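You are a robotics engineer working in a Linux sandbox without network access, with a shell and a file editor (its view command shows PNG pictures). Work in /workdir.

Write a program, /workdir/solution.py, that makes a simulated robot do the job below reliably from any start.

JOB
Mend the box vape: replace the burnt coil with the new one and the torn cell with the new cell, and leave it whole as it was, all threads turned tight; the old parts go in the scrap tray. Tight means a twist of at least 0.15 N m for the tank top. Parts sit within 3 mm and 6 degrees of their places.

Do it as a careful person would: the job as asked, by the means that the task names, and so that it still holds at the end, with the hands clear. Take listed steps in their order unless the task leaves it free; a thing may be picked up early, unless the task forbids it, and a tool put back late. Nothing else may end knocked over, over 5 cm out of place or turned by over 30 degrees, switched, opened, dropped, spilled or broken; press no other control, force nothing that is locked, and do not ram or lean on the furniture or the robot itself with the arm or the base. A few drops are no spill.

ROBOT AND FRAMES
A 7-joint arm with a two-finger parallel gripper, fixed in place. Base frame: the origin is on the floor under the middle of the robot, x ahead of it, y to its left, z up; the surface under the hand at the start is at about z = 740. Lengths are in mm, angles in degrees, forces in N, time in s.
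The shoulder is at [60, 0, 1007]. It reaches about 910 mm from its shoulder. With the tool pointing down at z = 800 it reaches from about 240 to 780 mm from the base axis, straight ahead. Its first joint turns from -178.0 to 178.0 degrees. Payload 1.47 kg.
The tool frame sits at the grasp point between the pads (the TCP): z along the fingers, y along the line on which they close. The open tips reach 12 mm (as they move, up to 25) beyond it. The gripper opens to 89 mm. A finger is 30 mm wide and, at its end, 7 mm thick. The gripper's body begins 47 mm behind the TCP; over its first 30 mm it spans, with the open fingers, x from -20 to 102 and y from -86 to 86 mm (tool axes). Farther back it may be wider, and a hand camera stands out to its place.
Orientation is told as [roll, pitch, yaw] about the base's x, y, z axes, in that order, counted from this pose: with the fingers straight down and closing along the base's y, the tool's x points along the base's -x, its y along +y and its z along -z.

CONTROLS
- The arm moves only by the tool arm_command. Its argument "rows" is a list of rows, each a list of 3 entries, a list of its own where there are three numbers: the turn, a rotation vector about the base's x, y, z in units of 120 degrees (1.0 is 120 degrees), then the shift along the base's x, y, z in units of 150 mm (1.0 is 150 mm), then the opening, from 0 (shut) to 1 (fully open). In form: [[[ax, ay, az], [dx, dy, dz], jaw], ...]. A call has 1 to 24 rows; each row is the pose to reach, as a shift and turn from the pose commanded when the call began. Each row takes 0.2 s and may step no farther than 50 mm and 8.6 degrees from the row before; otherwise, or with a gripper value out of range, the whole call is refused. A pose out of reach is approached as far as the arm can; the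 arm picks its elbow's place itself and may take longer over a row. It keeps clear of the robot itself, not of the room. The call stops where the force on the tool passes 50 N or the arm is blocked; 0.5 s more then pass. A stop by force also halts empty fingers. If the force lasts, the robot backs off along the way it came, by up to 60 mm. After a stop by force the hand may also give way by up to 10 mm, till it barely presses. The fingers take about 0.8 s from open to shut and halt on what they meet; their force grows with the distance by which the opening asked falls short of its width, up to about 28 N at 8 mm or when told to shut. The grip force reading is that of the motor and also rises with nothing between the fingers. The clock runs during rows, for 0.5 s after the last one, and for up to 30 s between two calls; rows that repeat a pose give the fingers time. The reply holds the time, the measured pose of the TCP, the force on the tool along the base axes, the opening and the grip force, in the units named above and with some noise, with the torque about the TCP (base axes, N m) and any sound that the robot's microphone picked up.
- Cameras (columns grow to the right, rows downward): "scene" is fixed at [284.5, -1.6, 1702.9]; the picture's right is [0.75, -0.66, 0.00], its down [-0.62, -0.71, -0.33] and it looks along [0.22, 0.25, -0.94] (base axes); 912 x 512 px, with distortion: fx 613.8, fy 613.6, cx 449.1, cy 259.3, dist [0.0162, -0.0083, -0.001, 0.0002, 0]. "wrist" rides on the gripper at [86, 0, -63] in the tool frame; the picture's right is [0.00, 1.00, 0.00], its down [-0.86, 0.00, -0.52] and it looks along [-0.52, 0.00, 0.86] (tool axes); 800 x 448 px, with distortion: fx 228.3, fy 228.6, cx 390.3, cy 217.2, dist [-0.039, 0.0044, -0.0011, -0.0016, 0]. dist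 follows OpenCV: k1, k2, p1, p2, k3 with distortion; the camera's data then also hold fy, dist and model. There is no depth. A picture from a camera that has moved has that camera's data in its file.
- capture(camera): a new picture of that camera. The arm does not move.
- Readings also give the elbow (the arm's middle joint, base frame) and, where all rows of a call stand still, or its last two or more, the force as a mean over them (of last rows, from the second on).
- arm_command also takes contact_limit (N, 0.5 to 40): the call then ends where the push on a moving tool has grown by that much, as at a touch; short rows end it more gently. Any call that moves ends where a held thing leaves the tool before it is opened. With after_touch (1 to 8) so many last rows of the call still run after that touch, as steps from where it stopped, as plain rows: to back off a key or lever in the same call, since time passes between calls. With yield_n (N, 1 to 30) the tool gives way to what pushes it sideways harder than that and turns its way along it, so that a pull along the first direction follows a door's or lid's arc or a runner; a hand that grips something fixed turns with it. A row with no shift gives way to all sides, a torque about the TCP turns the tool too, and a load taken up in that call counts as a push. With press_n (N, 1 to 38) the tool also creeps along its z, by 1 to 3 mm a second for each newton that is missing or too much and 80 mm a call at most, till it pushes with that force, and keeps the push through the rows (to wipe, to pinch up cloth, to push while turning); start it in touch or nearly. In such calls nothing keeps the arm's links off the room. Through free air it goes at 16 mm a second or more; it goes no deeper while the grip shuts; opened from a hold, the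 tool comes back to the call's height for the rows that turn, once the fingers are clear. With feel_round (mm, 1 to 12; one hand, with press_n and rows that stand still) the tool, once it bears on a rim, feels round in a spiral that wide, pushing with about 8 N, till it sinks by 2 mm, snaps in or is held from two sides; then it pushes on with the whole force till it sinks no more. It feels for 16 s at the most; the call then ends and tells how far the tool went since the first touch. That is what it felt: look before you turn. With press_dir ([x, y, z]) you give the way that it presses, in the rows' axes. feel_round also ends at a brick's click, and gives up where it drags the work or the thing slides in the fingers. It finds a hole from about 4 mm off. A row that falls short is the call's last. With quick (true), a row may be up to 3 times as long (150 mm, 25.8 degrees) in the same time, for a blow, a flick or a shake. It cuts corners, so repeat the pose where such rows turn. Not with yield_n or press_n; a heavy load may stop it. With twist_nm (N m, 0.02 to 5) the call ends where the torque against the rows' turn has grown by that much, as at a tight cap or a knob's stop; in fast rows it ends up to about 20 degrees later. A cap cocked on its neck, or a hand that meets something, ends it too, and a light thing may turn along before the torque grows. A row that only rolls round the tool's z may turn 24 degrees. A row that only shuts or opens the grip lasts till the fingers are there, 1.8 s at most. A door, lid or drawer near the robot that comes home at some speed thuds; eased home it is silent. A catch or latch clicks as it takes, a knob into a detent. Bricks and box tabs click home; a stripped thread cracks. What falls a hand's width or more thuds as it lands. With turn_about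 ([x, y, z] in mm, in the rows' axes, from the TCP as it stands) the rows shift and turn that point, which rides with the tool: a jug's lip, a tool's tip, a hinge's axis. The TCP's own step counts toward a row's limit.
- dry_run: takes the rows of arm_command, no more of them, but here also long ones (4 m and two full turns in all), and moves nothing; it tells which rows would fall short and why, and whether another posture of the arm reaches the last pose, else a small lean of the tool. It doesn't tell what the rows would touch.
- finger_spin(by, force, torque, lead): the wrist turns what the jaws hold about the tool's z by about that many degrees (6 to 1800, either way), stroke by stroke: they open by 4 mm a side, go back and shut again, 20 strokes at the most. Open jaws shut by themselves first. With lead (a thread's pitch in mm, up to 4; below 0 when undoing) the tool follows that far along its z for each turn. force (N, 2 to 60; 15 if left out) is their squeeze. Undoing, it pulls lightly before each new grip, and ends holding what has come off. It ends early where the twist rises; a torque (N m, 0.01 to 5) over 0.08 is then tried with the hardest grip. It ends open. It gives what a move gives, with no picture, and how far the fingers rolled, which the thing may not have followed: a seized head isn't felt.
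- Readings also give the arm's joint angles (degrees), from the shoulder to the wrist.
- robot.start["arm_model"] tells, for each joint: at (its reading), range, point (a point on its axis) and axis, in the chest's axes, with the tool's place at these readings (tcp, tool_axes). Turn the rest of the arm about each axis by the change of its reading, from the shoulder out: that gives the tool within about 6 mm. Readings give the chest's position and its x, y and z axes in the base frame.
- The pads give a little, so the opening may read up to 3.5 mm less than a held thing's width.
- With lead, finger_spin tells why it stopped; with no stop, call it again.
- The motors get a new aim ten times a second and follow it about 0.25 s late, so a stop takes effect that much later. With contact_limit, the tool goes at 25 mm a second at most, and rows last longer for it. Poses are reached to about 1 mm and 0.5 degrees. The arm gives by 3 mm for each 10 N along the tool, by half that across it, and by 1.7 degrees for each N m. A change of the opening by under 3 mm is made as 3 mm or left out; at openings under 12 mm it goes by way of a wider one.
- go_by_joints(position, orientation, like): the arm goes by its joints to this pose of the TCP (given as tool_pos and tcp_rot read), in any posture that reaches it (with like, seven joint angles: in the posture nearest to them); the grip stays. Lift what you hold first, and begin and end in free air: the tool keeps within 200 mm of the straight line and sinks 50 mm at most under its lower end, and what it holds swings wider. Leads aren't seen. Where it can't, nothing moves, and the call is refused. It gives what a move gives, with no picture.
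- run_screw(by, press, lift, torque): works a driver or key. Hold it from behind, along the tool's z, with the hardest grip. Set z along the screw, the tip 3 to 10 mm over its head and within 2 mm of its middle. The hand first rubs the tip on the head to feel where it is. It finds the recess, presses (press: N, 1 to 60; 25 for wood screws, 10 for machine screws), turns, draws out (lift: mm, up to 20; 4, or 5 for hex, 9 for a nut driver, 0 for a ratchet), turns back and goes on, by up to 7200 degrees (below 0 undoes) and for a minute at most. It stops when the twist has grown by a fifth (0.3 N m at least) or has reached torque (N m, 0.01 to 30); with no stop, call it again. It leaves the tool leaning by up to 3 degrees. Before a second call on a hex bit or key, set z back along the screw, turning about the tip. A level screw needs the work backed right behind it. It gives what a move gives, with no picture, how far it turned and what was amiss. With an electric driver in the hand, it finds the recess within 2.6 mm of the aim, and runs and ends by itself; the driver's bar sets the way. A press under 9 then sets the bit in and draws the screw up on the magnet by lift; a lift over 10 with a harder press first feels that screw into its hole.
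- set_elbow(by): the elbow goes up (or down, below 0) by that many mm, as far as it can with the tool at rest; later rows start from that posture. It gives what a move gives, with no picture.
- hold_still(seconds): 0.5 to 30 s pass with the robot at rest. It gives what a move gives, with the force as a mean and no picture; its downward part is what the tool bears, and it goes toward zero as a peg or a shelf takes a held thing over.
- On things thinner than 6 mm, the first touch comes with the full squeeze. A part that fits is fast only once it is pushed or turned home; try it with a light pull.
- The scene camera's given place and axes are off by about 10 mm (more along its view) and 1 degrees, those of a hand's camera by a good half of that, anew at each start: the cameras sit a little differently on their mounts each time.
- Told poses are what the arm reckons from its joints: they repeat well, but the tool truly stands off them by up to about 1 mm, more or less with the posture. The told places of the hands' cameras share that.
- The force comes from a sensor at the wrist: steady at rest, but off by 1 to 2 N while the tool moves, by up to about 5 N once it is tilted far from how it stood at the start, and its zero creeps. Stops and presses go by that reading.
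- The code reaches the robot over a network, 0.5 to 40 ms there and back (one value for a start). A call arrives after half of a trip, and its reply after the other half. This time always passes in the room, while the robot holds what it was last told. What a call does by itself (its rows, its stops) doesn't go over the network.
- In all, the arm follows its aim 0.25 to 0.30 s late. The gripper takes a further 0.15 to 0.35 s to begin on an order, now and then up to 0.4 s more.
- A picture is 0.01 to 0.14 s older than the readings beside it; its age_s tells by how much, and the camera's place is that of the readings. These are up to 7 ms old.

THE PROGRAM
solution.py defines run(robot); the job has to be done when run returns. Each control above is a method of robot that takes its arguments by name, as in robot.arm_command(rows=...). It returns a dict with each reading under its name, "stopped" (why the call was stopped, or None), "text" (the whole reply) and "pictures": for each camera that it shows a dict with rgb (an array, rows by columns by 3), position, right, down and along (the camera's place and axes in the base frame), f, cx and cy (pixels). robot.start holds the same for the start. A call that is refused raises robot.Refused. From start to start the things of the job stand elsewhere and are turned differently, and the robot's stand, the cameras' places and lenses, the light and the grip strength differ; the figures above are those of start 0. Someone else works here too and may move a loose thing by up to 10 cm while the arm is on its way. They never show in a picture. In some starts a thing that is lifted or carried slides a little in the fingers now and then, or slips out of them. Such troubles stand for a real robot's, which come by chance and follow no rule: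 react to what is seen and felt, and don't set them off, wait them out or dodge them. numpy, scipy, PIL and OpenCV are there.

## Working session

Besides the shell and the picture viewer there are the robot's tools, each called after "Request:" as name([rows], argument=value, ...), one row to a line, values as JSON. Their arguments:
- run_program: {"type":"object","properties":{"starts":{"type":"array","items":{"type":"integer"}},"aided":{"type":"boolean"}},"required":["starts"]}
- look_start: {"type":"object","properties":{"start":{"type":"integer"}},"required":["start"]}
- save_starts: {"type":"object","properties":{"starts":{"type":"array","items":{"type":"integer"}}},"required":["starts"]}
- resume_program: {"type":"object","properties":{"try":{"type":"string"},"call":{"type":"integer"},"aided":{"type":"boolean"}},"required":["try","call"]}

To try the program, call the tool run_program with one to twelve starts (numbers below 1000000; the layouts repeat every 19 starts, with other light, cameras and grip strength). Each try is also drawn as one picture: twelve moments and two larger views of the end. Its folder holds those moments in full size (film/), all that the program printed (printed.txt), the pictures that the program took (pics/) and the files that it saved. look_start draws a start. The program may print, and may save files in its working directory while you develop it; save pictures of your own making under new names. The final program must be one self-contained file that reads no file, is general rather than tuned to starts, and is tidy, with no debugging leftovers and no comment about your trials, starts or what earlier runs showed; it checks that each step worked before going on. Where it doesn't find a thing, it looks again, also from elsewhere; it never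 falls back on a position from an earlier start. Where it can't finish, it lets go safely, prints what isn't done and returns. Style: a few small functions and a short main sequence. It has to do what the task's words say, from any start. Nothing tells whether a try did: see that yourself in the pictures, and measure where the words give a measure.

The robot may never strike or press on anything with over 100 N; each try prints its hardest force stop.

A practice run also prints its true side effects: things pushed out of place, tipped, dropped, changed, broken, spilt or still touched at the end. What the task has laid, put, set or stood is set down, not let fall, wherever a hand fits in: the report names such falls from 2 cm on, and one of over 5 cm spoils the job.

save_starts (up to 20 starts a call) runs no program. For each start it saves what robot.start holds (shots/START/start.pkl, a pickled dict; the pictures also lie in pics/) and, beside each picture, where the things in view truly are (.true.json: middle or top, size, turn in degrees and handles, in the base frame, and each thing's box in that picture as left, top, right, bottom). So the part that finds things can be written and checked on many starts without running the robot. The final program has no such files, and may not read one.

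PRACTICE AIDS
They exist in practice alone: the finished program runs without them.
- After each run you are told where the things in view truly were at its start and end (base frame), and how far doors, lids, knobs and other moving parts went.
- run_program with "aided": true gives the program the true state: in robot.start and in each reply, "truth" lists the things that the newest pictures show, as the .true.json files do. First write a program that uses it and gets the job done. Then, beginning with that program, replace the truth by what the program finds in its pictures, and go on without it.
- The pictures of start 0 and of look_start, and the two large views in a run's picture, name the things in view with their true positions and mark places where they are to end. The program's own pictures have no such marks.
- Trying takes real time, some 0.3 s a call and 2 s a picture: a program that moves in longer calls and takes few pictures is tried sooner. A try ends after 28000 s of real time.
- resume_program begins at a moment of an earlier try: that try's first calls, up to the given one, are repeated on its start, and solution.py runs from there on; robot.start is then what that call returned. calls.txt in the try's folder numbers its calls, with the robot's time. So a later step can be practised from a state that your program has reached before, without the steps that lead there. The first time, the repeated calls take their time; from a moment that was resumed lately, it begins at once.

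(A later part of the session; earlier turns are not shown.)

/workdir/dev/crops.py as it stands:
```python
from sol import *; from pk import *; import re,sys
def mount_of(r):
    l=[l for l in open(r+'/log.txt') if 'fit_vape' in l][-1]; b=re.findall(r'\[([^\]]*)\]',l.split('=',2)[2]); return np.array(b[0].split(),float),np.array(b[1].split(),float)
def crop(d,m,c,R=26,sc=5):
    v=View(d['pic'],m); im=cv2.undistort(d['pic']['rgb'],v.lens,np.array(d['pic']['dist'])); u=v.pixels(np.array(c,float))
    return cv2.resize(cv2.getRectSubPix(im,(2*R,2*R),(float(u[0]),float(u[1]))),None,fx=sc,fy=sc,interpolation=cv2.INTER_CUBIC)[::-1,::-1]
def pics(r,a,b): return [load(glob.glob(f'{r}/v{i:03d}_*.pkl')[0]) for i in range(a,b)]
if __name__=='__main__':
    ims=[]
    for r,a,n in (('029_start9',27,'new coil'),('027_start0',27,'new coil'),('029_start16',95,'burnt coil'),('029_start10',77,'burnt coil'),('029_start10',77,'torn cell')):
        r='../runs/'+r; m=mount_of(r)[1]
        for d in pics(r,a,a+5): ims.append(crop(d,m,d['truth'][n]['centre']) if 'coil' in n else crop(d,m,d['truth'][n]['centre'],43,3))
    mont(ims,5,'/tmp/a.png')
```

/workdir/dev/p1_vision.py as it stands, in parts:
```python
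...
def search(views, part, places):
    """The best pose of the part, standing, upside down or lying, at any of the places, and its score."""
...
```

```bash
cd /workdir/dev; sed -n '331,$p' p2_job.py; echo ------; cat spy.py; echo ------; cat inject.py; cat mk.sh; cat ed.py; cat lg.sh
```

```text
        """The stance with the fingertips at a height over the part's seat, and the camera away from the tank."""
        place = at(self.vape, part.seat + height + TIP) + part.station * heading(self.vape[2])
        return np.r_[place, 0, 0, np.clip(wound(self.vape[2] + 180, place), bearing(place) + 30, bearing(place) + 330)]

    def seated(self, part, lift):
        """The pose of a part in the vape."""
        return np.r_[at(self.over(part, 0), part.seat + lift + part.height / 2), 0, 90]

    # ---- loose parts

    def grasp_for(self, part, pose):
        """Open the fingers for the best grasp of a loose part; returns its stance."""
        options = []
        for by_ends in [False] if abs(pose[4]) == 90 else [False, True]:
            self.arm.opening = (part.height if by_ends else 2 * part.radius) + PLAY
            options.append((*self.choose(*grasps(part, pose, by_ends), without=part), self.arm.opening))
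        cost, stance, opening = min(options, key=lambda option: option[0])
        if cost > OUT_OF_REACH / 2:
            raise Trouble(f"the {part.name} is out of reach")
        self.arm.grip(opening)
        return stance

    def pick(self, part):
        """Take hold of a part that stands or lies loose, after a look from close by; tells whether that worked."""
        pose = self.find(part)
        for agreement in (0.997, 0.997, 0.9):
            stance = self.grasp_for(part, pose)
            hover = stance + RISE * (pose[2] + part.below(-pose[4]) + 10 - self.arm.outline(stance[None])[..., 2].min())
            if not self.travel(hover):
                return False
            seen, score = refine_either_way([self.look()], part, pose)
            if score < 0.8 * part.sure:  # moved, or hidden from this side
                self.blocked.append(hover)
                return False
            if apart(seen, pose) < 5 and axis_of(seen) @ axis_of(pose) > agreement:
                self.arm.go(hover + np.r_[seen[:3] - pose[:3], 0, 0, 0])
                return self.close_on(part, np.r_[seen[:3], pose[3:]], stance[2])
            pose = self.last_seen[part] = seen
        return False

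    def close_on(self, part, pose, height):
        """Go down round a loose part and seize it; tells whether that worked."""
        hover = self.arm.stance
        self.arm.touch(height)
        if self.arm.stance[2] > height + 3 or not self.arm.seize(part, pose):
            self.blocked.append(hover)
            self.arm.go(hover, mm=8)
            return False
        del self.last_seen[part]
        self.map.heights[self.map.covered(part.outline(pose), part.radius + 9)] = 0
        return True

    def spot_for(self, load, scrap):
        """The stance for setting the load down: in the tray as it is, or on the table and as upright as can be."""
        room = within((self.map.tray_floor if scrap else self.map.bare) & (self.heights() == 0))[::4, ::4]
        spots = self.map.grid[::4, ::4][room > 0] + UP * TRAY_FLOOR * scrap
        costs = 8 * np.maximum(55 - room[room > 0], 0) + apart(spots, self.vape) + 0.5 * apart(spots, self.arm.stance)
        costs += 3 * np.maximum(apart(spots, 0 * UP) - 650, 0)
        tilt = self.arm.stance[4] if scrap else righting_tilt(load)
        best = np.repeat(np.argsort(costs)[:150], 15)
        stances = np.zeros((len(best), 6))
        stances[:, 4], stances[:, 5] = tilt, bearing(spots[best]) + np.resize(np.arange(40, 321, 20), len(best))
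        stances[:, :3] = spots[best] - tool_axes(stances) @ load.middle
        stances[:, 2] += spots[0, 2] - self.arm.outline(stances[:1])[..., 2].min()
        # A part that lies with its top toward the robot cannot be stood up.
        inward = -(tool_axes(stances) @ load.axis * heading(bearing(stances))).sum(1)
        return self.choose(stances, costs[best] + 200 * (inward > 0.5))[1]

    def put(self, part):
        """Set the held part down: an old one in the scrap tray, any other on a free spot."""
        load, scrap = self.arm.load, part in (OLD_COIL, OLD_CELL)
        for last_try in (False, True):
            stance = self.spot_for(load, scrap)
            down = not self.travel(stance + 20 * RISE) or self.arm.touch(stance[2] - 8)
            if down and abs(self.arm.stance[2] - stance[2]) < (10 if last_try else 3 + stance[4] / 20):
                break
            self.survey(stance)
        else:
            raise Trouble(f"there is no place for the {part.name}")
        middle, axis = np.array([load.middle, load.axis]) @ tool_axes(stance).T
        self.last_seen[part] = np.r_[stance[:3] + middle, bearing(axis), np.degrees(np.arcsin(axis[2]))]
        self.arm.release()
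        self.arm.shift(RISE * (part.height + 10), mm=10)
        return True

    # ---- parts in the vape

    def feel(self, part):
        """How far over its seat the part stands in the vape, or None if it is not there."""
        home = self.over(part, part.height)
        self.travel(home + RISE * (part.depth + 8))
        self.arm.grip(0)
        touched = self.arm.touch(home[2] - 4)
        lift = self.arm.stance[2] - home[2]
        self.arm.shift(RISE * 12)
        return lift if touched else None

    def take(self, part, lift):
        """Take a part out of the vape, where it stands so far over its seat; tells whether that worked."""
        self.survey(self.vape)
        self.arm.open_round(part)
        stance, hover = self.over(part, part.bite + lift), self.over(part, part.height + lift + 10)
        if not self.travel(hover) or self.arm.touch(stance[2]) or not self.arm.seize(part, self.seated(part, lift)):
            self.arm.go(hover, mm=8)
            return False
        if part is TOP:
            self.unscrew(lift)
        if part is CAP and part in self.fitted:
            self.pop()
        self.fitted.pop(part, None)
        self.arm.go(np.r_[self.over(part, part.bite + part.depth + 5)[:5], self.arm.stance[5]], mm=8)
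        return True

    def seat(self, part):
        """Put the held part in its seat; tells whether it sits. If it cannot go in as it is held, it is set down."""
        load, home = self.arm.load, self.over(part, 0)
        home[:3] = self.seated(part, 0)[:3] - tool_axes(home) @ load.middle
        entry = home + RISE * (part.depth + 5)
        if load.axis[2] < -0.998 and abs(load.middle[0]) < 4 and self.travel(entry):
            for probe in PROBES:
                self.arm.go(entry + probe, mm=8)
                if not self.arm.touch(home[2] - 8):
                    break
                if self.arm.stance[2] < home[2] + part.slack:
                    return self.leave(part)
                self.arm.shift(RISE * 3)
            self.arm.go(entry)
        self.put(part)
        return False

    def leave(self, part):
        """Let go of a part in the vape and feel whether it sits."""
        self.arm.release()
        self.arm.go(self.over(part, part.height + 12), mm=10)
        self.fitted[part] = 0
        lift = self.feel(part)
        if lift is None or lift > 1.6:
            del self.fitted[part]
            self.last_seen[part] = self.seated(part, 0)
        return part in self.fitted

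    # ---- the thread and the snap fit

    def regrip(self, twist, lift):
        """Take a new grip on the tank top, with the wrist so far along its range."""
        stance = self.over(TOP, TOP.bite + lift)
        stance[5] = bearing(stance) + twist
        self.arm.open_round(TOP)
        self.arm.shift(SPIN * (stance[5] - self.arm.stance[5]), deg=22)
        self.arm.go(stance)
        if not self.arm.seize(TOP, self.seated(TOP, lift)):
            raise Trouble("the tank top is not where it should be")

    def unscrew(self, lift):
        """Turn the tank top till a light pull no longer has the vape's weight on it."""
        rise = PITCH * STROKE / 360
        for _ in range(7):
            self.regrip(30, min(lift, 0))
            self.arm.shift(RISE * rise + SPIN * STROKE, deg=22)
            lift += rise
            if lift > 0:
                before = self.arm.stance
                self.arm.shift(RISE * 4, mm=2, rest=1)
                if self.arm.reading("ft_force")[2] > -1.5:
                    return
                self.arm.go(before)
        raise Trouble("the tank top does not come off")

    def screw(self):
        """Turn the tank top down, slowly toward the end of its thread, and then tight."""
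        sink = PITCH * STROKE / 360
        self.arm.open_round(TOP)
        self.arm.go(self.over(TOP, TOP.bite), mm=8)
        for stroke in range(7):
            self.regrip(330, max(-sink * stroke, -3 * PITCH))
            self.arm.shift(-RISE)
            pace = dict(deg=22, twist_nm=0.2) if stroke < 3 else dict(deg=4, twist_nm=0.12)
            if self.arm.shift(-RISE * sink - SPIN * STROKE, **pace):
                break
        self.regrip(120, -3 * PITCH)
        for _ in range(30):
            self.arm.shift(-2 * SPIN)
            if self.arm.reading("moment")[2] > TIGHT:
                self.arm.release()
                return self.arm.shift(RISE * 40, mm=10)
        raise Trouble("the tank top does not get tight")

    def pop(self):
        """Cant the cap so that the vape jams in its stand, and pull till the cap comes loose."""
        arm, yaw = self.arm, self.arm.stance[5]
        side, axis = heading(yaw - 90), heading(yaw)
        force, moment = arm.reading("ft_force"), arm.reading("moment")
        arm.shift(RISE * 1.5)
        for _ in range(30):
            push = (force - arm.reading("ft_force")) @ side
            cant = (moment - arm.reading("moment")) @ axis + 0.015 * push
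            if push > 7 and cant > 0.1:
                break
            arm.shift(np.r_[side * np.clip((8 - push) * 0.15, -1, 1), np.clip((0.3 - cant) * 1.5, -0.7, 0.7), 0, 0],
                      turn_about=[0, 0, -90])
        for _ in range(15):
            arm.shift(np.r_[-tool_axes(arm.stance)[:, 2], 0, 0, 0])
            if arm.heard("pop"):
                return arm.go(self.over(CAP, CAP.bite + 9), mm=2, deg=1)
        raise Trouble("the cell cap does not come off")

    def press(self):
        """Press the cap with the shut fingertips till it snaps home."""
        self.arm.touch(self.over(CAP, CAP.height - 4)[2])
        for _ in range(25):
            self.arm.shift(-1.5 * RISE)
            snapped = self.arm.heard("snap")
            if snapped or self.arm.reading("ft_force")[2] > 38:
                break
        self.arm.shift(RISE * 40, mm=4)
        if not snapped:
            raise Trouble("the cell cap does not snap home")

    # ---- whole steps

    def grasp(self, part):
        """Take hold of a part, wherever it is; tells whether that worked."""
        lift = self.fitted.get(part)
        if lift is None and part in self.last_seen and apart(self.last_seen[part], self.over(part, 0)) < 30:
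            lift = self.feel(part)
        if lift is None:
            return self.pick(part)
        self.last_seen.pop(part, None)
        return self.take(part, lift)

    def bring(self, part, deliver):
        """Grasp a part and deliver it, anew if it slips or has been moved."""
        for _ in range(10):
            try:
                if self.grasp(part) and deliver(part):
                    return
            except Slip:
                self.last_seen[part] = np.r_[self.arm.stance[:3], 0, 90]
        raise Trouble(f"the {part.name} could not be brought to its place")

    def check_scrap(self, part):
        if not self.map.tray[self.map.squares(self.find(part))]:
            self.bring(part, self.put)

    def let_go(self):
        """Set down what is held and lift the hand clear."""
        with suppress(Trouble, self.robot.Refused):
            if self.arm.load and self.arm.load.part not in self.fitted:
                self.put(self.arm.load.part)
        with suppress(Trouble, self.robot.Refused):
            if self.arm.load:
                self.arm.touch(TABLE + TIP)
                self.arm.release()
            self.arm.shift(RISE * max(LOOK_HEIGHT - self.arm.stance[2], 0), mm=10)


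def run(robot):
    job = Job(robot)
    steps = [
        ("find the vape", job.locate),
        ("unscrew the tank top", lambda: job.bring(TOP, job.put)),
        ("lift off the glass", lambda: job.bring(GLASS, job.put)),
        ("scrap the burnt coil", lambda: job.bring(OLD_COIL, job.put)),
        ("fit the new coil", lambda: job.bring(NEW_COIL, job.seat)),
        ("fit the glass", lambda: job.bring(GLASS, job.seat)),
        ("fit the tank top", lambda: job.bring(TOP, job.seat)),
        ("turn it tight", job.screw),
        ("pull off the cell cap", lambda: job.bring(CAP, job.put)),
        ("scrap the torn cell", lambda: job.bring(OLD_CELL, job.put)),
        ("fit the new cell", lambda: job.bring(NEW_CELL, job.seat)),
        ("fit the cell cap", lambda: job.bring(CAP, job.seat)),
        ("press it home", job.press),
        ("check that the burnt coil is in the tray", lambda: job.check_scrap(OLD_COIL)),
        ("check that the torn cell is in the tray", lambda: job.check_scrap(OLD_CELL)),
    ]
    for done, (_, step) in enumerate(steps):
        try:
            step()
        except (Trouble, robot.Refused) as trouble:
            print(f"Stopped: {trouble}. Not done:", "; ".join(name for name, _ in steps[done:]))
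            return job.let_go()
    print("The vape is mended and the old parts are in the scrap tray.")
------


# ---------------------------------------------------------------- development wrapper
import pickle as _pickle, sys as _sys, time as _time, traceback as _tb
Rot=Rotation
_LOG=open('log.txt','w',buffering=1)
np.set_printoptions(suppress=True,precision=2,linewidth=200)
_DIA={'tank top':30,'tank glass':30,'cell cap':27.5,'burnt coil':13,'torn cell':18,'new coil':13,'new cell':18}
_WATCH=tuple(_DIA)+('spares holder','scrap tray','box vape')
class Spy:
    def __init__(s,robot):
        s._r=robot; s.start=robot.start; s.Refused=robot.Refused; s.n=0; s.calls=0; s.T={}; s.ref={}; s.last=robot.start; s.tag='x'; s.inhand=None; s.trace=[]
        s.note(robot.start,'start')
    def say(s,*a): print(f'#{s.calls} t={s.last.get("time")} v{s.n}',*a,file=_LOG)
    def note(s,r,name):
        if 'tool_pos' in r: s.last=r
        tr={t['name']:t for t in r.get('truth') or []}
        l=s.last
        if 'tool_pos' not in l: return
        p=np.array(l['tool_pos']); R=Rot.from_euler('xyz',l['tcp_rot'],degrees=True).as_matrix()@np.diag([-1.,1,-1])
        for line in (r.get('text') or '').split('\n'):
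            if line.startswith('heard'): s.say(line)
        if r.get('stopped') and 'as much as was asked' not in r['stopped'] and 'amount asked' not in r['stopped']: s.say('STOP',r['stopped'][:110],l['tool_pos'],l['ft_force'])
        s.T.update(tr)
        if 'short' in (r.get('text') or '') and name=='arm_command': s.say('SHORT',r['text'][:400].replace('\n',' | '),l['joint angles'])
        s.trace.append((s.calls,name,l.get('time'),l['tool_pos'],l['tcp_rot'],l['grip_width'],l['ft_force'],l['moment'],l['joint angles'],{n:(t.get('centre'),t.get('tilt'),t.get('yaw')) for n,t in tr.items() if n in _WATCH}))
        loc={n:R.T@(np.array(t['centre'],float)-p) for n,t in s.T.items() if n in _DIA}
        gripping=l['grip_force']>10 and l['grip_width']>3
        if s.inhand and not gripping:
            n=s.inhand[0]; s.inhand=None; s.ref[n]=s.T[n]
            if l['grip_width']<3: s.say('LOST',n,s.T[n]['centre'],'tilt',s.T[n].get('tilt'),'tcp',p)
        if gripping and not s.inhand:
            c=[n for n in loc if abs(_DIA[n]-l['grip_width'])<2 and abs(loc[n][1])<5 and np.hypot(loc[n][0],loc[n][2]-25)<40]
            if c:
                n=min(c,key=lambda n:np.hypot(loc[n][0],loc[n][2]-22)); s.inhand=[n,loc[n]]
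                if np.abs(loc[n][:2]).max()>1.6: s.say('held off',n,loc[n].round(1))
        if s.inhand and s.inhand[0] in tr:
            n=s.inhand[0]
            if np.abs(loc[n]-s.inhand[1]).max()>2.1:
                s.say('SLID',n,s.inhand[1].round(1),'->',loc[n].round(1),'tilt',s.T[n].get('tilt'),'w',l['grip_width'],'tcp',p); s.inhand[1]=loc[n]
        for n,t in tr.items():
            if n not in _WATCH: continue
            old=s.ref.setdefault(n,t)
            if s.inhand and s.inhand[0]==n: continue
            if np.abs(np.array(t['centre'])-old['centre']).max()>7:
                s.say('MOVED',n,old['centre'],'->',t['centre'],'tilt',t.get('tilt'),'yaw',old.get('yaw'),t.get('yaw'),'w',l['grip_width'],'tcp',p); s.ref[n]=t
    def __getattr__(s,name):
        f=getattr(s._r,name)
        def g(**k):
            r=f(**k); s.calls+=1
            s.note(r,name)
            if name=='capture':
                s.tag=_sys._getframe(2).f_code.co_name
                pic=dict(r['pictures'][k['camera']]); pic['png']=cv2.imencode('.png',pic.pop('rgb'))[1]
                _pickle.dump(dict(pic=pic,pos=s.last['tool_pos'],rot=s.last['tcp_rot'],w=s.last['grip_width'],truth=dict(s.T),seen=[t['name'] for t in r.get('truth') or []],call=s.calls),open(f'v{s.n:03d}_{s.tag}.pkl','wb')); s.n+=1
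            return r
        return g
_run=run
_SPY=[None]
def _fmt(x):
    if isinstance(x,Part): return x.name
    if isinstance(x,Load): return 'load'
    if isinstance(x,np.ndarray): return str(x.round(1)) if x.size<10 else f'[{len(x)}]'
    if isinstance(x,(float,np.floating)): return f'{x:.2f}'
    if isinstance(x,(tuple,list)): return '('+' '.join(_fmt(y) for y in x if not isinstance(y,View))+')'
    return '' if isinstance(x,(Job,Arm)) else getattr(x,'__name__',str(x))
def _watch(owner,name,extra=None,before=False):
    f=owner[name] if isinstance(owner,dict) else getattr(owner,name)
    def g(*a,**k):
        if before: _SPY[0].say('>>',name,_fmt(a))
        r=f(*a,**k)
        if not before and not (name=='refine' and len(a[0])>1 and not k): _SPY[0].say(name,_fmt(a),'=',_fmt(r),extra(a,r) if extra else '')
        return r
    g.__name__=name
    if isinstance(owner,dict): owner[name]=g
    else: setattr(owner,name,g)
def _err(part,pose):
    t=_SPY[0].T.get(part.name)
    return '' if t is None or pose is None else f"err {(pose[:3]-t['centre']).round(1)} tilt {t.get('tilt')}"
_G=globals()
_watch(_G,'search',lambda a,r:_err(a[1],r[0])); _watch(_G,'refine',lambda a,r:_err(a[1],r[0])); _watch(_G,'fit_vape'); _watch(_G,'sight_stand')
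for _n in ('bring','screw','press','check_scrap','put','seat','pop'): _watch(Job,_n,before=True)
for _n in ('feel','choose','look_round','pick','take','leave'): _watch(Job,_n)
_watch(Arm,'swing_to',before=True); _watch(Job,'screw',lambda a,r:''); _watch(Arm,'touch',lambda a,r:f'{a[0].stance[:3].round(1)} +{a[0].stance[2]-a[1]:.1f}')
_watch(Arm,'seize',lambda a,r:f"w {a[0].state['grip_width']} "+(_fmt(a[0].load.middle) if r else ''))
def run(robot):
    if 'tool_pos' not in robot.start: robot.start=robot.hold_still(seconds=0.5)
    spy=_SPY[0]=Spy(robot)
    try: _run(spy)
    except Exception: spy.say(_tb.format_exc()); print(_tb.format_exc()[-400:])
    finally:
        spy.say('LAST',spy.last['text'][:600].replace('\n',' | ')); spy.say('END',{n:(spy.T[n]['centre'],spy.T[n].get('tilt')) for n in _DIA if n in spy.T},'cpu',_time.process_time()); _pickle.dump(spy.trace,open('trace.pkl','wb'))
------

# ---- development only: drop parts on purpose
_rs=np.random.default_rng(int(_time.time()*1000)%2**31)
_dropped={}
_go=Arm.go
def _go2(self,*way,**k):
    f=_sys._getframe(1)
    if self.load and len(way)>10 and f.f_code.co_name=='travel':
        job=f.f_locals['self']; key=(self.load.part.name,_sys._getframe(2).f_code.co_name)
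        if key not in _dropped and abs(self.stance[4])<3 and sum(_dropped.values())<N_DROP:
            w=np.array(way); d=apart(w,job.vape); ok=[i for i in range(52,98) if NEAR[0]<d[i]<NEAR[1]]
            _dropped[key]=int(len(ok)>0 and _rs.random()<P_DROP)
            if _dropped[key]:
                n=int(_rs.choice(ok)); _go(self,*way[:n],**{**k,'rest':0}); v=heading(_rs.random()*360)*10/150
                _SPY[0].say('DROP',key,self.stance.round())
                self.robot.arm_command(rows=[[[0,0,0],list(v*(i+1)),(2*self.load.part.radius+10)/88.8] for i in range(3)])
                self.state=self.robot.arm_command(rows=[[[0,0,0],[0,0,0.1],0]]*2); self.load=None; self.opening=0
                raise Slip("dropped")
    return _go(self,*way,**k)
Arm.go=_go2
cd /workdir/dev; cat p1_vision.py p2_job.py > sol.py; cat sol.py $1 > ../solution.py; python -m py_compile ../solution.py && wc -l sol.py
def sub(f,*pairs):
    s=open(f).read()
    for a,b in zip(pairs[::2],pairs[1::2]):
        assert s.count(a)==1,(s.count(a),a)
        s=s.replace(a,b)
    open(f,'w').write(s)
# lg.sh RUN [from-pattern]
grep -v "touch (.*= False\|look_round\|choose\|seize ( tank top\|take (\|leave (\|sight_stand\|END" /workdir/runs/$1/log.txt | sed -n "/${2:-fit_vape}/,\$p" | sed 's/  */ /g; s/(() /(/' | cut -c1-170
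```

```bash
cd /workdir; ls; ls runs | tail -30; ls dev; nproc; cat dev/t13.py; cat dev/sm.py; cat dev/ds.py; diff dev/p2_035.py dev/p2_job.py | head -150
```

```text
__pycache__
dev
pics
runs
shots
solution.py
start0
tab.py
034_start43
034_start45
034_start47
034_start48
034_start54
035_start41
035_start42
035_start43
035_start44
035_start45
035_start46
035_start48
035_start49
035_start50
035_start51
035_start52
035_start53
036_start53
037_start0
037_start1
037_start10
037_start11
037_start2
037_start3
037_start4
037_start5
037_start6
037_start7
037_start8
037_start9
cal.pkl
cal0.py
cal1.py
col.py
crops.py
ds.py
e.py
e1.py
e10.py
e11.py
e12.py
e13.py
e14.py
e15.py
e16.py
e17.py
e18.py
e19.py
e2.py
e20.py
e21.py
e3.py
e4.py
e5.py
e6.py
e7.py
e8.py
e9.py
ed.py
inject.py
lg.sh
map0.py
mk.sh
mont.py
ok_035.py
ov.py
p1_old.py
p1_vision.py
p2_035.py
p2_job.py
p2_old.py
pk.py
probe.py
prof.py
ref.pkl
sk1.py
slides.py
sm.py
sol.py
spy.py
spy_old.py
starts.py
t1.py
t10.py
t11.py
t12.py
t13.py
t14.py
t15.py
t2.py
t3.py
t4.py
t5.py
t6.py
t7.py
t8.py
t9.py
tr.py
vis0.py
x1.py
x2.py
xlib.py
2
# true and false scores of one part in the surveys of the given runs
from ds import *
import multiprocessing as mp
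cv2.setNumThreads(1)
part=PARTS[sys.argv[1]]
def one(job):
    r,fs=job; vape,m=calib(r); D=[load(f) for f in fs]; V=[View(d['pic'],m) for d in D]; c=np.mean([d['pos'] for d in D],0)
    J=Job.__new__(Job); J.vape=vape; J.map=M=Map(vape); M.update(V,c); out=[]
    w=wanted=~(M.bare|M.tray_floor|M.wide|J.stand(0))&M.covered([c],350)&(apart(M.grid,0*UP)<830)
    tp=true_pose(D[-1],part,vape)
    if tp is not None and apart(tp,c)<350:
        near=M.covered(part.outline(tp),part.radius+8); w=wanted&~near
        p,s=search(V,part,M.places(wanted&near))
        if p is not None: out.append((r,os.path.basename(fs[0])[:4],True,s,apart(tp,c),p,tp))
    p,s=search(V,part,M.places(w))
    if p is not None and (tp is None or apart(p,tp)>part.radius+6): out.append((r,os.path.basename(fs[0])[:4],False,s,apart(p,c),p,tp))
    return out
if __name__=='__main__':
    jobs=[]
    for r in NEW:
        if any(k in r for k in sys.argv[3:]):
            seen=set()
            for fs in surveys(r):
                d=load(fs[-1]); tp=true_pose(d,part,None)
                if tp is None or (sys.argv[2]=='L')!=(abs(tp[4])<45): continue
                key=(tuple((tp[:2]//5)),int(apart(tp,np.array(d['pos']))//70))
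                if key not in seen and key[1]<5: seen.add(key); jobs.append((r,fs))
    print(len(jobs)); R=sum(mp.Pool(2).map(one,jobs[:40],1),[]); pickle.dump(R,open('/tmp/R13.pkl','wb'))
    for x in sorted([x for x in R if x[2]],key=lambda x:x[4]):
        print(x[0][8:],x[1],f'd {x[4]:.0f} s {x[3]:.2f} err {apart(x[5],x[6]):.1f} ang {np.degrees(np.arccos(np.clip(axis_of(x[5])@axis_of(x[6]),-1,1))):.0f} slope {x[5][4]:.0f}/{x[6][4]:.0f}')
    print('FALSE',' '.join(f"{x[4]:.0f}:{x[3]:.2f}" for x in sorted([x for x in R if not x[2]],key=lambda x:-x[3])[:16]))
import sys,re,glob,os
for r in sorted(glob.glob(f'/workdir/runs/{sys.argv[1]}*'),key=lambda r:int(r.split('start')[1])):
    L=open(r+'/log.txt').read().split('\n'); P=open(r+'/printed.txt').read()
    ev=[l for l in L if re.search(r' (LOST|SHORT|DROP|MOVED|STOP|Traceback|swing_to)',l) and 'contact' not in l and ' t=0.0 ' not in l]
    n=lambda k:sum(k in l for l in L)
    print(os.path.basename(r),P[:60].strip(),'| surveys',n(' look_round ('),'picks',n(' pick ('),'puts',n('>> put'),'probes',sum(1 for l in L if ' touch (' in l and '= True' in l))
    for l in ev[:int(sys.argv[2]) if len(sys.argv)>2 else 6]: print('    ',re.sub(' +',' ',l)[:150])
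from crops import *
import t1,os
PARTS={p.name:p for p in (NEW_COIL,OLD_COIL,NEW_CELL,OLD_CELL,TOP,GLASS,CAP)}
def calib(r): return (t1.H[r][:3],t1.H[r][3:]) if r in t1.H else mount_of(r)
def true_pose(d,part,vape):
    t=d['truth'].get(part.name)
    if t is None or t['centre'][2]>790 or (d['w']<2*part.radius+3 and apart(np.array(t['centre']),np.array(d['pos']))<30): return None
    fl=744.5 if t['foot_top_z'][0]>742.5 else 740
    if part is TOP and 60<t['tilt']<100:
        c=np.array(t['centre'],float); p=np.r_[0,0,0,bearing(np.array(d['truth']['drip tip']['centre'],float)-c),90-t['tilt']]; p[:3]=c+6.8*axis_of(p); p[2]=fl+part.below(p[4]); return p
    if t['tilt']<10: return np.r_[t['centre'][:2],fl+part.height/2,0,90]
    if abs(t['tilt']-90)<15: return np.r_[t['centre'][:2],fl+part.radius,t['yaw']-90,0]
def surveys(r):
    fs=sorted(glob.glob(r+'/v*_survey.pkl'))
    if fs: return [fs]
    fs=sorted(glob.glob(r+'/v*_look_round.pkl')); out=[]; cur=[]
    for f in fs:
        k=int(os.path.basename(f)[1:4])
        if cur and k!=last+1: cur=[]
        cur.append(f); last=k
        if len(cur)==5: out.append(cur); cur=[]
    return out
NEW=[r for r in sorted(glob.glob('../runs/0[2-9]*')) if os.path.exists(r+'/log.txt') and glob.glob(r+'/v*_look_round.pkl')]
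133,134c133,136
<                   block((-20, 102), (-65, 65), (-77, -47), step=16),
<                   block((-45, 105), (-65, 65), (-300, -77), step=30)]
---
>                   block((-22, 22), (-68, 68), (-80, -47), step=17),
>                   block((68, 104), (-20, 20), (-80, -47), step=20),  # the camera
>                   block((-58, 104), (-25, 25), (-130, -80), step=18),
>                   block((-50, 50), (-68, 68), (-280, -80), step=25)]
155,160c157,164
<     for tilt, extra in ((best, 0), (0, 150), (15, 160), (30, 170)):
<         lowest = floor + 1.2 + 15 * abs(np.sin(np.radians(tilt)))
<         for yaw, cost in yaws:
<             stance = np.r_[tip[:2], max(tip[2], lowest), 0, tilt, wound(yaw, tip)]
<             stances.append(stance - np.r_[TIP * tool_axes(stance)[:, 2], 0, 0, 0])
<             costs.append(max(cost, extra) + extra / 10)
---
>     tilts = [(best, 0), (0, 150), (15, 160), (-15, 160), (30, 170), (-28, 180), (39, 220)]
>     for (tilt, extra), (yaw, cost), aside in product(tilts, yaws, (0, -9, 9)):
>         stance = np.r_[tip, 0, tilt, wound(yaw, tip)]
>         across, _, along = tool_axes(stance).T
>         lift = max(floor + 1.2 + 15 * abs(across[2]) - tip[2] - aside * across[2], 0)  # to stay off the floor
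>         if tip[2] + lift < pose[2] + part.below(-pose[4]) - 5:
>             stances.append(stance + np.r_[aside * across - TIP * along + lift * UP, 0, 0, 0])
>             costs.append(max(cost, extra, 170 * (aside != 0)) + extra / 10 + 6 * abs(aside))
259a264,271
>     def vape_heights(self):
>         """The heights of the stand and of the vape as it now is."""
>         heights = 30 * self.stand(0) + 63 * self.stand(2)
>         for part in self.fitted:
>             under = self.map.covered([self.over(part, 0)], 18)
>             heights[under] = np.maximum(heights[under], part.seat + part.height - TABLE)
>         return heights
> 
261c273
<         """The map's heights, with the vape as it now is and the parts that were set down."""
---
>         """The map's heights, with the vape and the parts that were set down."""
266,271c278
<         if self.vape is not None:
<             heights[self.stand(0)], heights[self.stand(2)] = 30, 93
<             for part in self.fitted:
<                 under = self.map.covered([self.over(part, 0)], 18)
<                 heights[under] = np.maximum(heights[under], part.seat + part.height - TABLE)
<         return heights
---
>         return heights if self.vape is None else np.where(self.stand(0), self.vape_heights(), heights)
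273,276c280,291
<     def clearance(self, stances, floor=-40, without=None):
<         """How far the hand and its load stay over the things, whose flanks count as steep slopes."""
<         heights = self.heights(without)
<         ground = cv2.dilate(np.where(heights > 0, heights, floor).clip(floor), np.ones((3, 3)))
---
>     def room(self, points, heights):
>         """How far each set of points stays to the side of all that is higher; below 0 where it meets that."""
>         gaps = np.dstack([within(heights <= level) - within(heights > level) for level in range(0, 300, 6)])
>         levels = np.clip((points[..., 2] - TABLE) // 6 - 1, 0, 49).astype(int)
>         return gaps[(*self.map.squares(points), levels)].min(1)
> 
>     def raised(self, stances):
>         """The stances, lifted over the things, whose flanks count as steep slopes.
> 
>         An empty hand also stays over any part that is not on the map.
>         """
>         ground = cv2.dilate(self.heights().clip(TRAY_FLOOR if self.arm.load else 65), np.ones((3, 3)))
280,284c295
<         return (points[..., 2] - TABLE - self.map.read(ground, points)).min(1)
< 
<     def raised(self, stances):
<         """The stances, lifted where needed. An empty hand also stays over any part that is not on the map."""
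<         lack = MARGIN - self.clearance(stances, floor=TRAY_FLOOR if self.arm.load else 65)
---
>         lack = (TABLE + MARGIN + ground[self.map.squares(points)] - points[..., 2]).max(1)
310,311c321,324
<         room = np.minimum(self.clearance(stances, without=without), 30)
<         costs = costs - 4 * room + 0.05 * abs(stances[:, 5] - self.arm.stance[5])
---
>         points = self.arm.outline(stances)
>         costs = costs + 0.05 * abs(stances[:, 5] - self.arm.stance[5])
>         costs += 14 * np.maximum(16 - self.room(points, self.heights(without)), 0)
>         costs += 80 * np.maximum(-self.room(points, self.vape_heights()), 0)
314c327
<             costs += 200 * (apart(stances, blocked) < 15) * (abs(stances - blocked)[:, 4:].max(1) < 15)
---
>             costs += 300 * (apart(stances, blocked) < 7) * (abs(stances - blocked)[:, 4:] < [10, 25]).all(1)
349c362,363
<             if score < 0.8 * part.sure:
---
>             if score < 0.8 * part.sure:  # moved, or hidden from this side
>                 self.blocked.append(hover)
435c449
<         if load.axis[2] < -0.998 and self.travel(entry):
---
>         if load.axis[2] < -0.998 and abs(load.middle[0]) < 4 and self.travel(entry):
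558c572
<         if not self.map.read(self.map.tray, self.find(part)):
---
>         if not self.map.tray[self.map.squares(self.find(part))]:
```

```bash
cd /workdir/dev; python sm.py 037 4; ls ../runs | head -60; du -sh ../runs; df -h /workdir | tail -1
```

```text
037_start0 Stopped: the arm did not get where it was sent. Not done: un | surveys 18 picks 4 puts 1 probes 2
     #60 t=96.2 v12 DROP ('tank top', 'put') [529. 189. 896. -0. 0. 345.]
     #80 t=136.2 v18 MOVED tank top [514.0, 147.0, 754.0] -> [525.0, 154.0, 753.0] tilt 78 yaw -11.0 -22.0 w 31.6 tcp [489.1 150. 770.4]
     #81 t=137.7 v18 MOVED tank top [525.0, 154.0, 753.0] -> [517.0, 165.0, 754.0] tilt 83 yaw -22.0 -42.0 w 67.2 tcp [489.7 149.3 769.2]
     #210 t=374.4 v78 >> swing_to ( [436.8 243.4 0. ] 320.00)
037_start1 Stopped: the arm did not get where it was sent. Not done: fi | surveys 12 picks 5 puts 5 probes 8
     #60 t=92.6 v12 DROP ('tank top', 'put') [593. 72. 843. 0. -0. 330.]
     #128 t=209.5 v28 DROP ('burnt coil', 'put') [669. 22. 889. 0. 0. 90.]
     #130 t=212.2 v28 MOVED burnt coil [552.0, 23.0, 747.0] -> [530.0, 12.0, 747.0] tilt 90 yaw 27.0 -153.0 w 0.0 tcp [644.1 3.7 904.2]
     #142 t=232.1 v33 >> swing_to ( [499.9 -9.2 -0. ] 320.00)
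037_start2 The vape is mended and the old parts are in the scrap tray. | surveys 20 picks 9 puts 7 probes 21
     #106 t=170.9 v22 DROP ('burnt coil', 'put') [568. 80. 846. 0. 0. 96.]
     #141 t=233.5 v30 MOVED burnt coil [609.0, 86.0, 747.0] -> [609.0, 86.0, 828.0] tilt 90 yaw -87.0 -85.0 w 24.0 tcp [609.5 83.3 847.1]
     #142 t=235.6 v30 MOVED burnt coil [609.0, 86.0, 828.0] -> [550.0, 14.0, 771.0] tilt 90 yaw -85.0 -81.0 w 24.0 tcp [551. 11.4 790.3]
     #143 t=238.4 v30 MOVED burnt coil [550.0, 14.0, 771.0] -> [551.0, 14.0, 750.0] tilt 90 yaw -81.0 -81.0 w 24.0 tcp [552. 11.3 769.9]
037_start3 Stopped: the arm did not get where it was sent. Not done: un | surveys 4 picks 1 puts 1 probes 0
     #61 t=97.2 v12 DROP ('tank top', 'put') [ 562. -208. 857. -0. -0. 146.]
     #63 t=99.3 v12 MOVED tank top [570.0, -179.0, 759.0] -> [571.0, -190.0, 754.0] tilt 78 yaw 174.0 -163.0 w 0.0 tcp [ 587.8 -225.2 871.9]
     #76 t=125.5 v17 >> swing_to ( [ 474.4 -157.9 -0. ] 197.47)
     #96 t=169.3 v23 >> swing_to ( [ 473.8 -159.6 -0. ] 196.95)
037_start4 Stopped: the tank top is out of reach. Not done: unscrew the | surveys 18 picks 0 puts 1 probes 0
     #60 t=97.6 v12 DROP ('tank top', 'put') [578. 140. 897. -0. -0. 339.]
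     #62 t=100.4 v12 MOVED tank top [369.0, 106.0, 755.0] -> [339.0, -201.0, 755.0] tilt 90 yaw -98.0 -95.0 w 0.0 tcp [590.7 113.2 912.3]
     #63 t=101.6 v12 MOVED tank top [339.0, -201.0, 755.0] -> [326.0, -360.0, 755.0] tilt 90 yaw -95.0 -95.0 w 0.0 tcp [580.8 90.3 929.3]
     #64 t=103.6 v12 MOVED tank top [326.0, -360.0, 755.0] -> [317.0, -460.0, 755.0] tilt 90 yaw -95.0 -95.0 w 88.4 tcp [580.8 90.3 929.2]
037_start5 Stopped: the arm did not get where it was sent. Not done: un | surveys 3 picks 1 puts 3 probes 1
     #60 t=97.4 v12 DROP ('tank top', 'put') [550. 190. 838. 0. 0. 341.]
     #83 t=137.6 v18 >> swing_to ( [485.9 117.8 0. ] 180.00)
     #86 t=146.0 v18 >> swing_to ( [485.8 118.1 0. ] 180.00)
     #89 t=155.1 v18 >> swing_to ( [485.8 118.2 0. ] 180.00)
037_start6 The vape is mended and the old parts are in the scrap tray. | surveys 23 picks 12 puts 8 probes 41
     #60 t=97.7 v12 DROP ('tank top', 'put') [526. 90. 897. 0. -0. 336.]
     #62 t=100.4 v12 MOVED tank top [451.0, 142.0, 754.0] -> [447.0, 151.0, 753.0] tilt 79 yaw -60.0 -61.0 w 0.0 tcp [541.9 63.8 911.8]
     #91 t=155.8 v23 MOVED tank top [447.0, 151.0, 753.0] -> [446.0, 151.0, 797.0] tilt 80 yaw -61.0 -61.0 w 56.0 tcp [445.5 134.4 813.1]
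     #92 t=160.6 v23 MOVED tank top [446.0, 151.0, 797.0] -> [465.0, 65.0, 774.0] tilt 80 yaw -61.0 156.0 w 56.0 tcp [455.8 78.8 789.9]
037_start7 The vape is mended and the old parts are in the scrap tray. | surveys 16 picks 6 puts 6 probes 16
     #83 t=144.8 v17 DROP ('tank glass', 'put') [605. 33. 888. 0. -0. 105.]
     #361 t=613.8 v65 >> swing_to ( [493.3 81.6 0. ] 40.00)
037_start8 The vape is mended and the old parts are in the scrap tray. | surveys 22 picks 12 puts 8 probes 21
     #354 t=582.9 v66 DROP ('new cell', 'seat') [484. 378. 899. 0. 0. 222.]
     #386 t=645.9 v74 MOVED new cell [454.0, 365.0, 749.0] -> [454.0, 364.0, 830.0] tilt 90 yaw 116.0 115.0 w 64.7 tcp [453.1 366.6 849.9]
     #387 t=648.4 v74 MOVED new cell [454.0, 364.0, 830.0] -> [471.0, 286.0, 769.0] tilt 90 yaw 115.0 -84.0 w 64.7 tcp [472.1 282.5 789.6]
     #388 t=651.0 v74 MOVED new cell [471.0, 286.0, 769.0] -> [472.0, 286.0, 749.0] tilt 90 yaw -84.0 -86.0 w 64.7 tcp [472.7 282.8 769.2]
037_start9 Stopped: the cell cap could not be brought to its place. Not | surveys 24 picks 15 puts 12 probes 21
     #146 t=258.1 v33 >> swing_to ( [415.1 278.8 0. ] 320.00)
     #350 t=592.6 v61 STOP stopped in row 7: the held thing left the tool; the commanded pose is now the measured one [620.1, 256.9, 899.4] [-0.4, -0.5, -0
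     #350 t=592.6 v61 LOST torn cell [619.0, 257.0, 803.0] tilt 0 tcp [620.1 256.9 899.4]
     #446 t=770.3 v83 DROP ('cell cap', 'seat') [556. 230. 854. 0. 0. 233.]
037_start10 Stopped: the tank top could not be brought to its place. Not | surveys 26 picks 12 puts 4 probes 8
     #203 t=346.2 v45 DROP ('tank top', 'seat') [617. 181. 865. -0. 0. 226.]
     #205 t=348.8 v45 MOVED tank top [576.0, 92.0, 754.0] -> [471.0, 89.0, 754.0] tilt 78 yaw -156.0 -104.0 w 0.0 tcp [608.8 151.5 879.5]
     #206 t=352.8 v45 MOVED tank top [471.0, 89.0, 754.0] -> [460.0, 114.0, 754.0] tilt 78 yaw -104.0 -68.0 w 0.0 tcp [599.2 127.4 930.3]
     #330 t=574.4 v102 MOVED tank top [460.0, 114.0, 754.0] -> [460.0, 114.0, 811.0] tilt 79 yaw -68.0 -69.0 w 55.9 tcp [457.4 93.7 826.7]
037_start11 Stopped: the tank top could not be brought to its place. Not | surveys 28 picks 16 puts 7 probes 10
     #60 t=96.0 v12 DROP ('tank top', 'put') [580. 316. 897. 0. -0. 354.]
     #62 t=98.5 v12 MOVED tank top [369.0, 252.0, 754.0] -> [471.0, 172.0, 754.0] tilt 78 yaw -136.0 -133.0 w 0.0 tcp [563.6 340.8 911.7]
     #63 t=99.7 v12 MOVED new coil [496.0, 170.0, 752.0] -> [504.0, 173.0, 752.0] tilt 0 yaw -166.0 -168.0 w 0.0 tcp [563.5 315.3 929.4]
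     #202 t=355.1 v68 MOVED tank top [471.0, 172.0, 754.0] -> [472.0, 173.0, 793.0] tilt 78 yaw -133.0 -134.0 w 56.0 tcp [471.7 159.9 809. ]
002_start1
004_start0
005_start0
006_start0
007_start0
008_start0
009_start0
010_start0
011_start0
012_start0
013_start0
014_start0
015_start0
016_start0
017_start0
018_start0
019_start0
020_start0
021_start0
022_start0
023_start0
024_start1
024_start12
024_start2
024_start4
024_start5
024_start8
025_start19
025_start20
025_start27
026_start10
026_start11
026_start12
026_start13
026_start14
026_start15
026_start17
026_start18
026_start3
026_start4
026_start6
026_start7
027_start0
028_start0
029_start10
029_start16
029_start2
029_start9
030_start21
030_start23
030_start25
030_start28
030_start31
030_start34
031_start2
032_start0
033_start0
033_start3
034_start39
034_start40
5.0G	../runs
/dev/vda        252G  6.6G   75G   9% /
```

```bash
cd /workdir/dev; cat > t16.py <<'EOF'
import re,glob,sys,numpy as np,collections
S=collections.defaultdict(list)
for r in sorted(sum((glob.glob(f'/workdir/runs/{p}*') for p in sys.argv[1:]),[])):
    last=None
    for l in open(r+'/log.txt'):
        m=re.search(r' (search|refine) \(\(\) ([a-z ]+?) \[.*= \(\[(.*?)\] ([\d.]+)\) err \[(.*?)\] tilt (\d+)',l)
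        if not m: continue
        k,n,p,s,e,t=m.groups(); e=np.array(e.split(),float); p=np.array(p.split(),float); t=int(t)
        if np.hypot(*e[:2])<12: S[(n,'L' if 45<t<135 else 'S',k)].append((float(s),np.hypot(*e[:2])))
for k in sorted(S):
    a=np.array(S[k]); print(k,len(a),'score',np.percentile(a[:,0],[0,10,50,100]).round(2),'err',np.percentile(a[:,1],[50,90,100]).round(1))
EOF
python t16.py 035; echo; python t16.py 036 037
```

```text
('burnt coil', 'S', 'search') 11 score [0.34 0.36 0.41 0.45] err [0.9 1.1 1.3]
('cell cap', 'S', 'refine') 36 score [0.01 0.05 0.12 0.67] err [1.2 2.7 8.5]
('cell cap', 'S', 'search') 21 score [0.37 0.56 0.6  0.7 ] err [0.7 1.3 1.8]
('new cell', 'S', 'refine') 30 score [0.25 0.33 0.42 0.68] err [3.  6.7 7.7]
('new cell', 'S', 'search') 24 score [0.21 0.27 0.48 0.65] err [ 0.8  1.8 11.1]
('new coil', 'S', 'refine') 19 score [0.   0.08 0.26 0.61] err [0.9 6.2 9.4]
('new coil', 'S', 'search') 27 score [0.2  0.28 0.36 0.43] err [1.1 1.8 2.1]
('tank glass', 'S', 'refine') 15 score [0.39 0.41 0.6  0.74] err [1.2 1.4 2.8]
('tank glass', 'S', 'search') 13 score [0.39 0.41 0.53 0.63] err [0.7 1.5 2.8]
('tank top', 'L', 'refine') 2 score [0.21 0.21 0.22 0.22] err [7.9 8.1 8.2]
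('tank top', 'L', 'search') 1 score [0.22 0.22 0.22 0.22] err [7.7 7.7 7.7]
('tank top', 'S', 'refine') 14 score [0.27 0.32 0.4  0.52] err [0.9 1.5 2.5]
('tank top', 'S', 'search') 14 score [0.45 0.5  0.56 0.61] err [0.8 1.4 1.6]
('torn cell', 'S', 'search') 11 score [0.33 0.34 0.42 0.54] err [0.9 1.3 1.3]

('burnt coil', 'L', 'refine') 8 score [0.2  0.21 0.24 0.32] err [2.2 3.1 3.2]
('burnt coil', 'L', 'search') 4 score [0.3  0.3  0.32 0.4 ] err [0.6 0.8 0.8]
('burnt coil', 'S', 'search') 3 score [0.4  0.41 0.44 0.45] err [0.7 1.2 1.3]
('cell cap', 'L', 'refine') 37 score [0.25 0.27 0.35 0.53] err [2.2 5.  8.5]
('cell cap', 'L', 'search') 9 score [0.51 0.51 0.55 0.62] err [0.5 0.9 1. ]
('cell cap', 'S', 'refine') 14 score [0.09 0.11 0.36 0.61] err [1.5 2.3 2.5]
('cell cap', 'S', 'search') 7 score [0.53 0.55 0.59 0.71] err [0.9 1.3 1.5]
('new cell', 'L', 'refine') 9 score [0.12 0.14 0.22 0.3 ] err [ 4.5  8.7 10.9]
('new cell', 'L', 'search') 3 score [0.53 0.53 0.54 0.55] err [1.1 1.3 1.3]
('new cell', 'S', 'refine') 14 score [0.17 0.28 0.34 0.5 ] err [1.8 6.7 9.6]
('new cell', 'S', 'search') 12 score [0.27 0.38 0.46 0.59] err [0.9 1.3 1.5]
('new coil', 'L', 'refine') 2 score [0.16 0.16 0.16 0.17] err [2.9 4.  4.3]
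('new coil', 'L', 'search') 2 score [0.22 0.22 0.24 0.25] err [2.8 4.6 5.1]
('new coil', 'S', 'refine') 8 score [0.3  0.31 0.42 0.48] err [0.9 1.4 1.7]
('new coil', 'S', 'search') 15 score [0.29 0.3  0.36 0.46] err [0.7 1.6 1.7]
('tank glass', 'S', 'refine') 13 score [0.23 0.32 0.44 0.61] err [0.9 1.4 3. ]
('tank glass', 'S', 'search') 14 score [0.41 0.43 0.54 0.67] err [0.5 0.9 1.3]
('tank top', 'L', 'refine') 23 score [0.05 0.15 0.21 0.32] err [ 8.  10.8 11.8]
('tank top', 'L', 'search') 17 score [0.13 0.15 0.21 0.31] err [ 7.6 10.3 11.9]
('tank top', 'S', 'refine') 10 score [0.24 0.3  0.42 0.58] err [0.8 1.1 1.2]
('tank top', 'S', 'search') 10 score [0.43 0.47 0.57 0.62] err [0.6 1.2 1.4]
('torn cell', 'S', 'search') 4 score [0.38 0.38 0.4  0.49] err [0.6 0.9 0.9]
```

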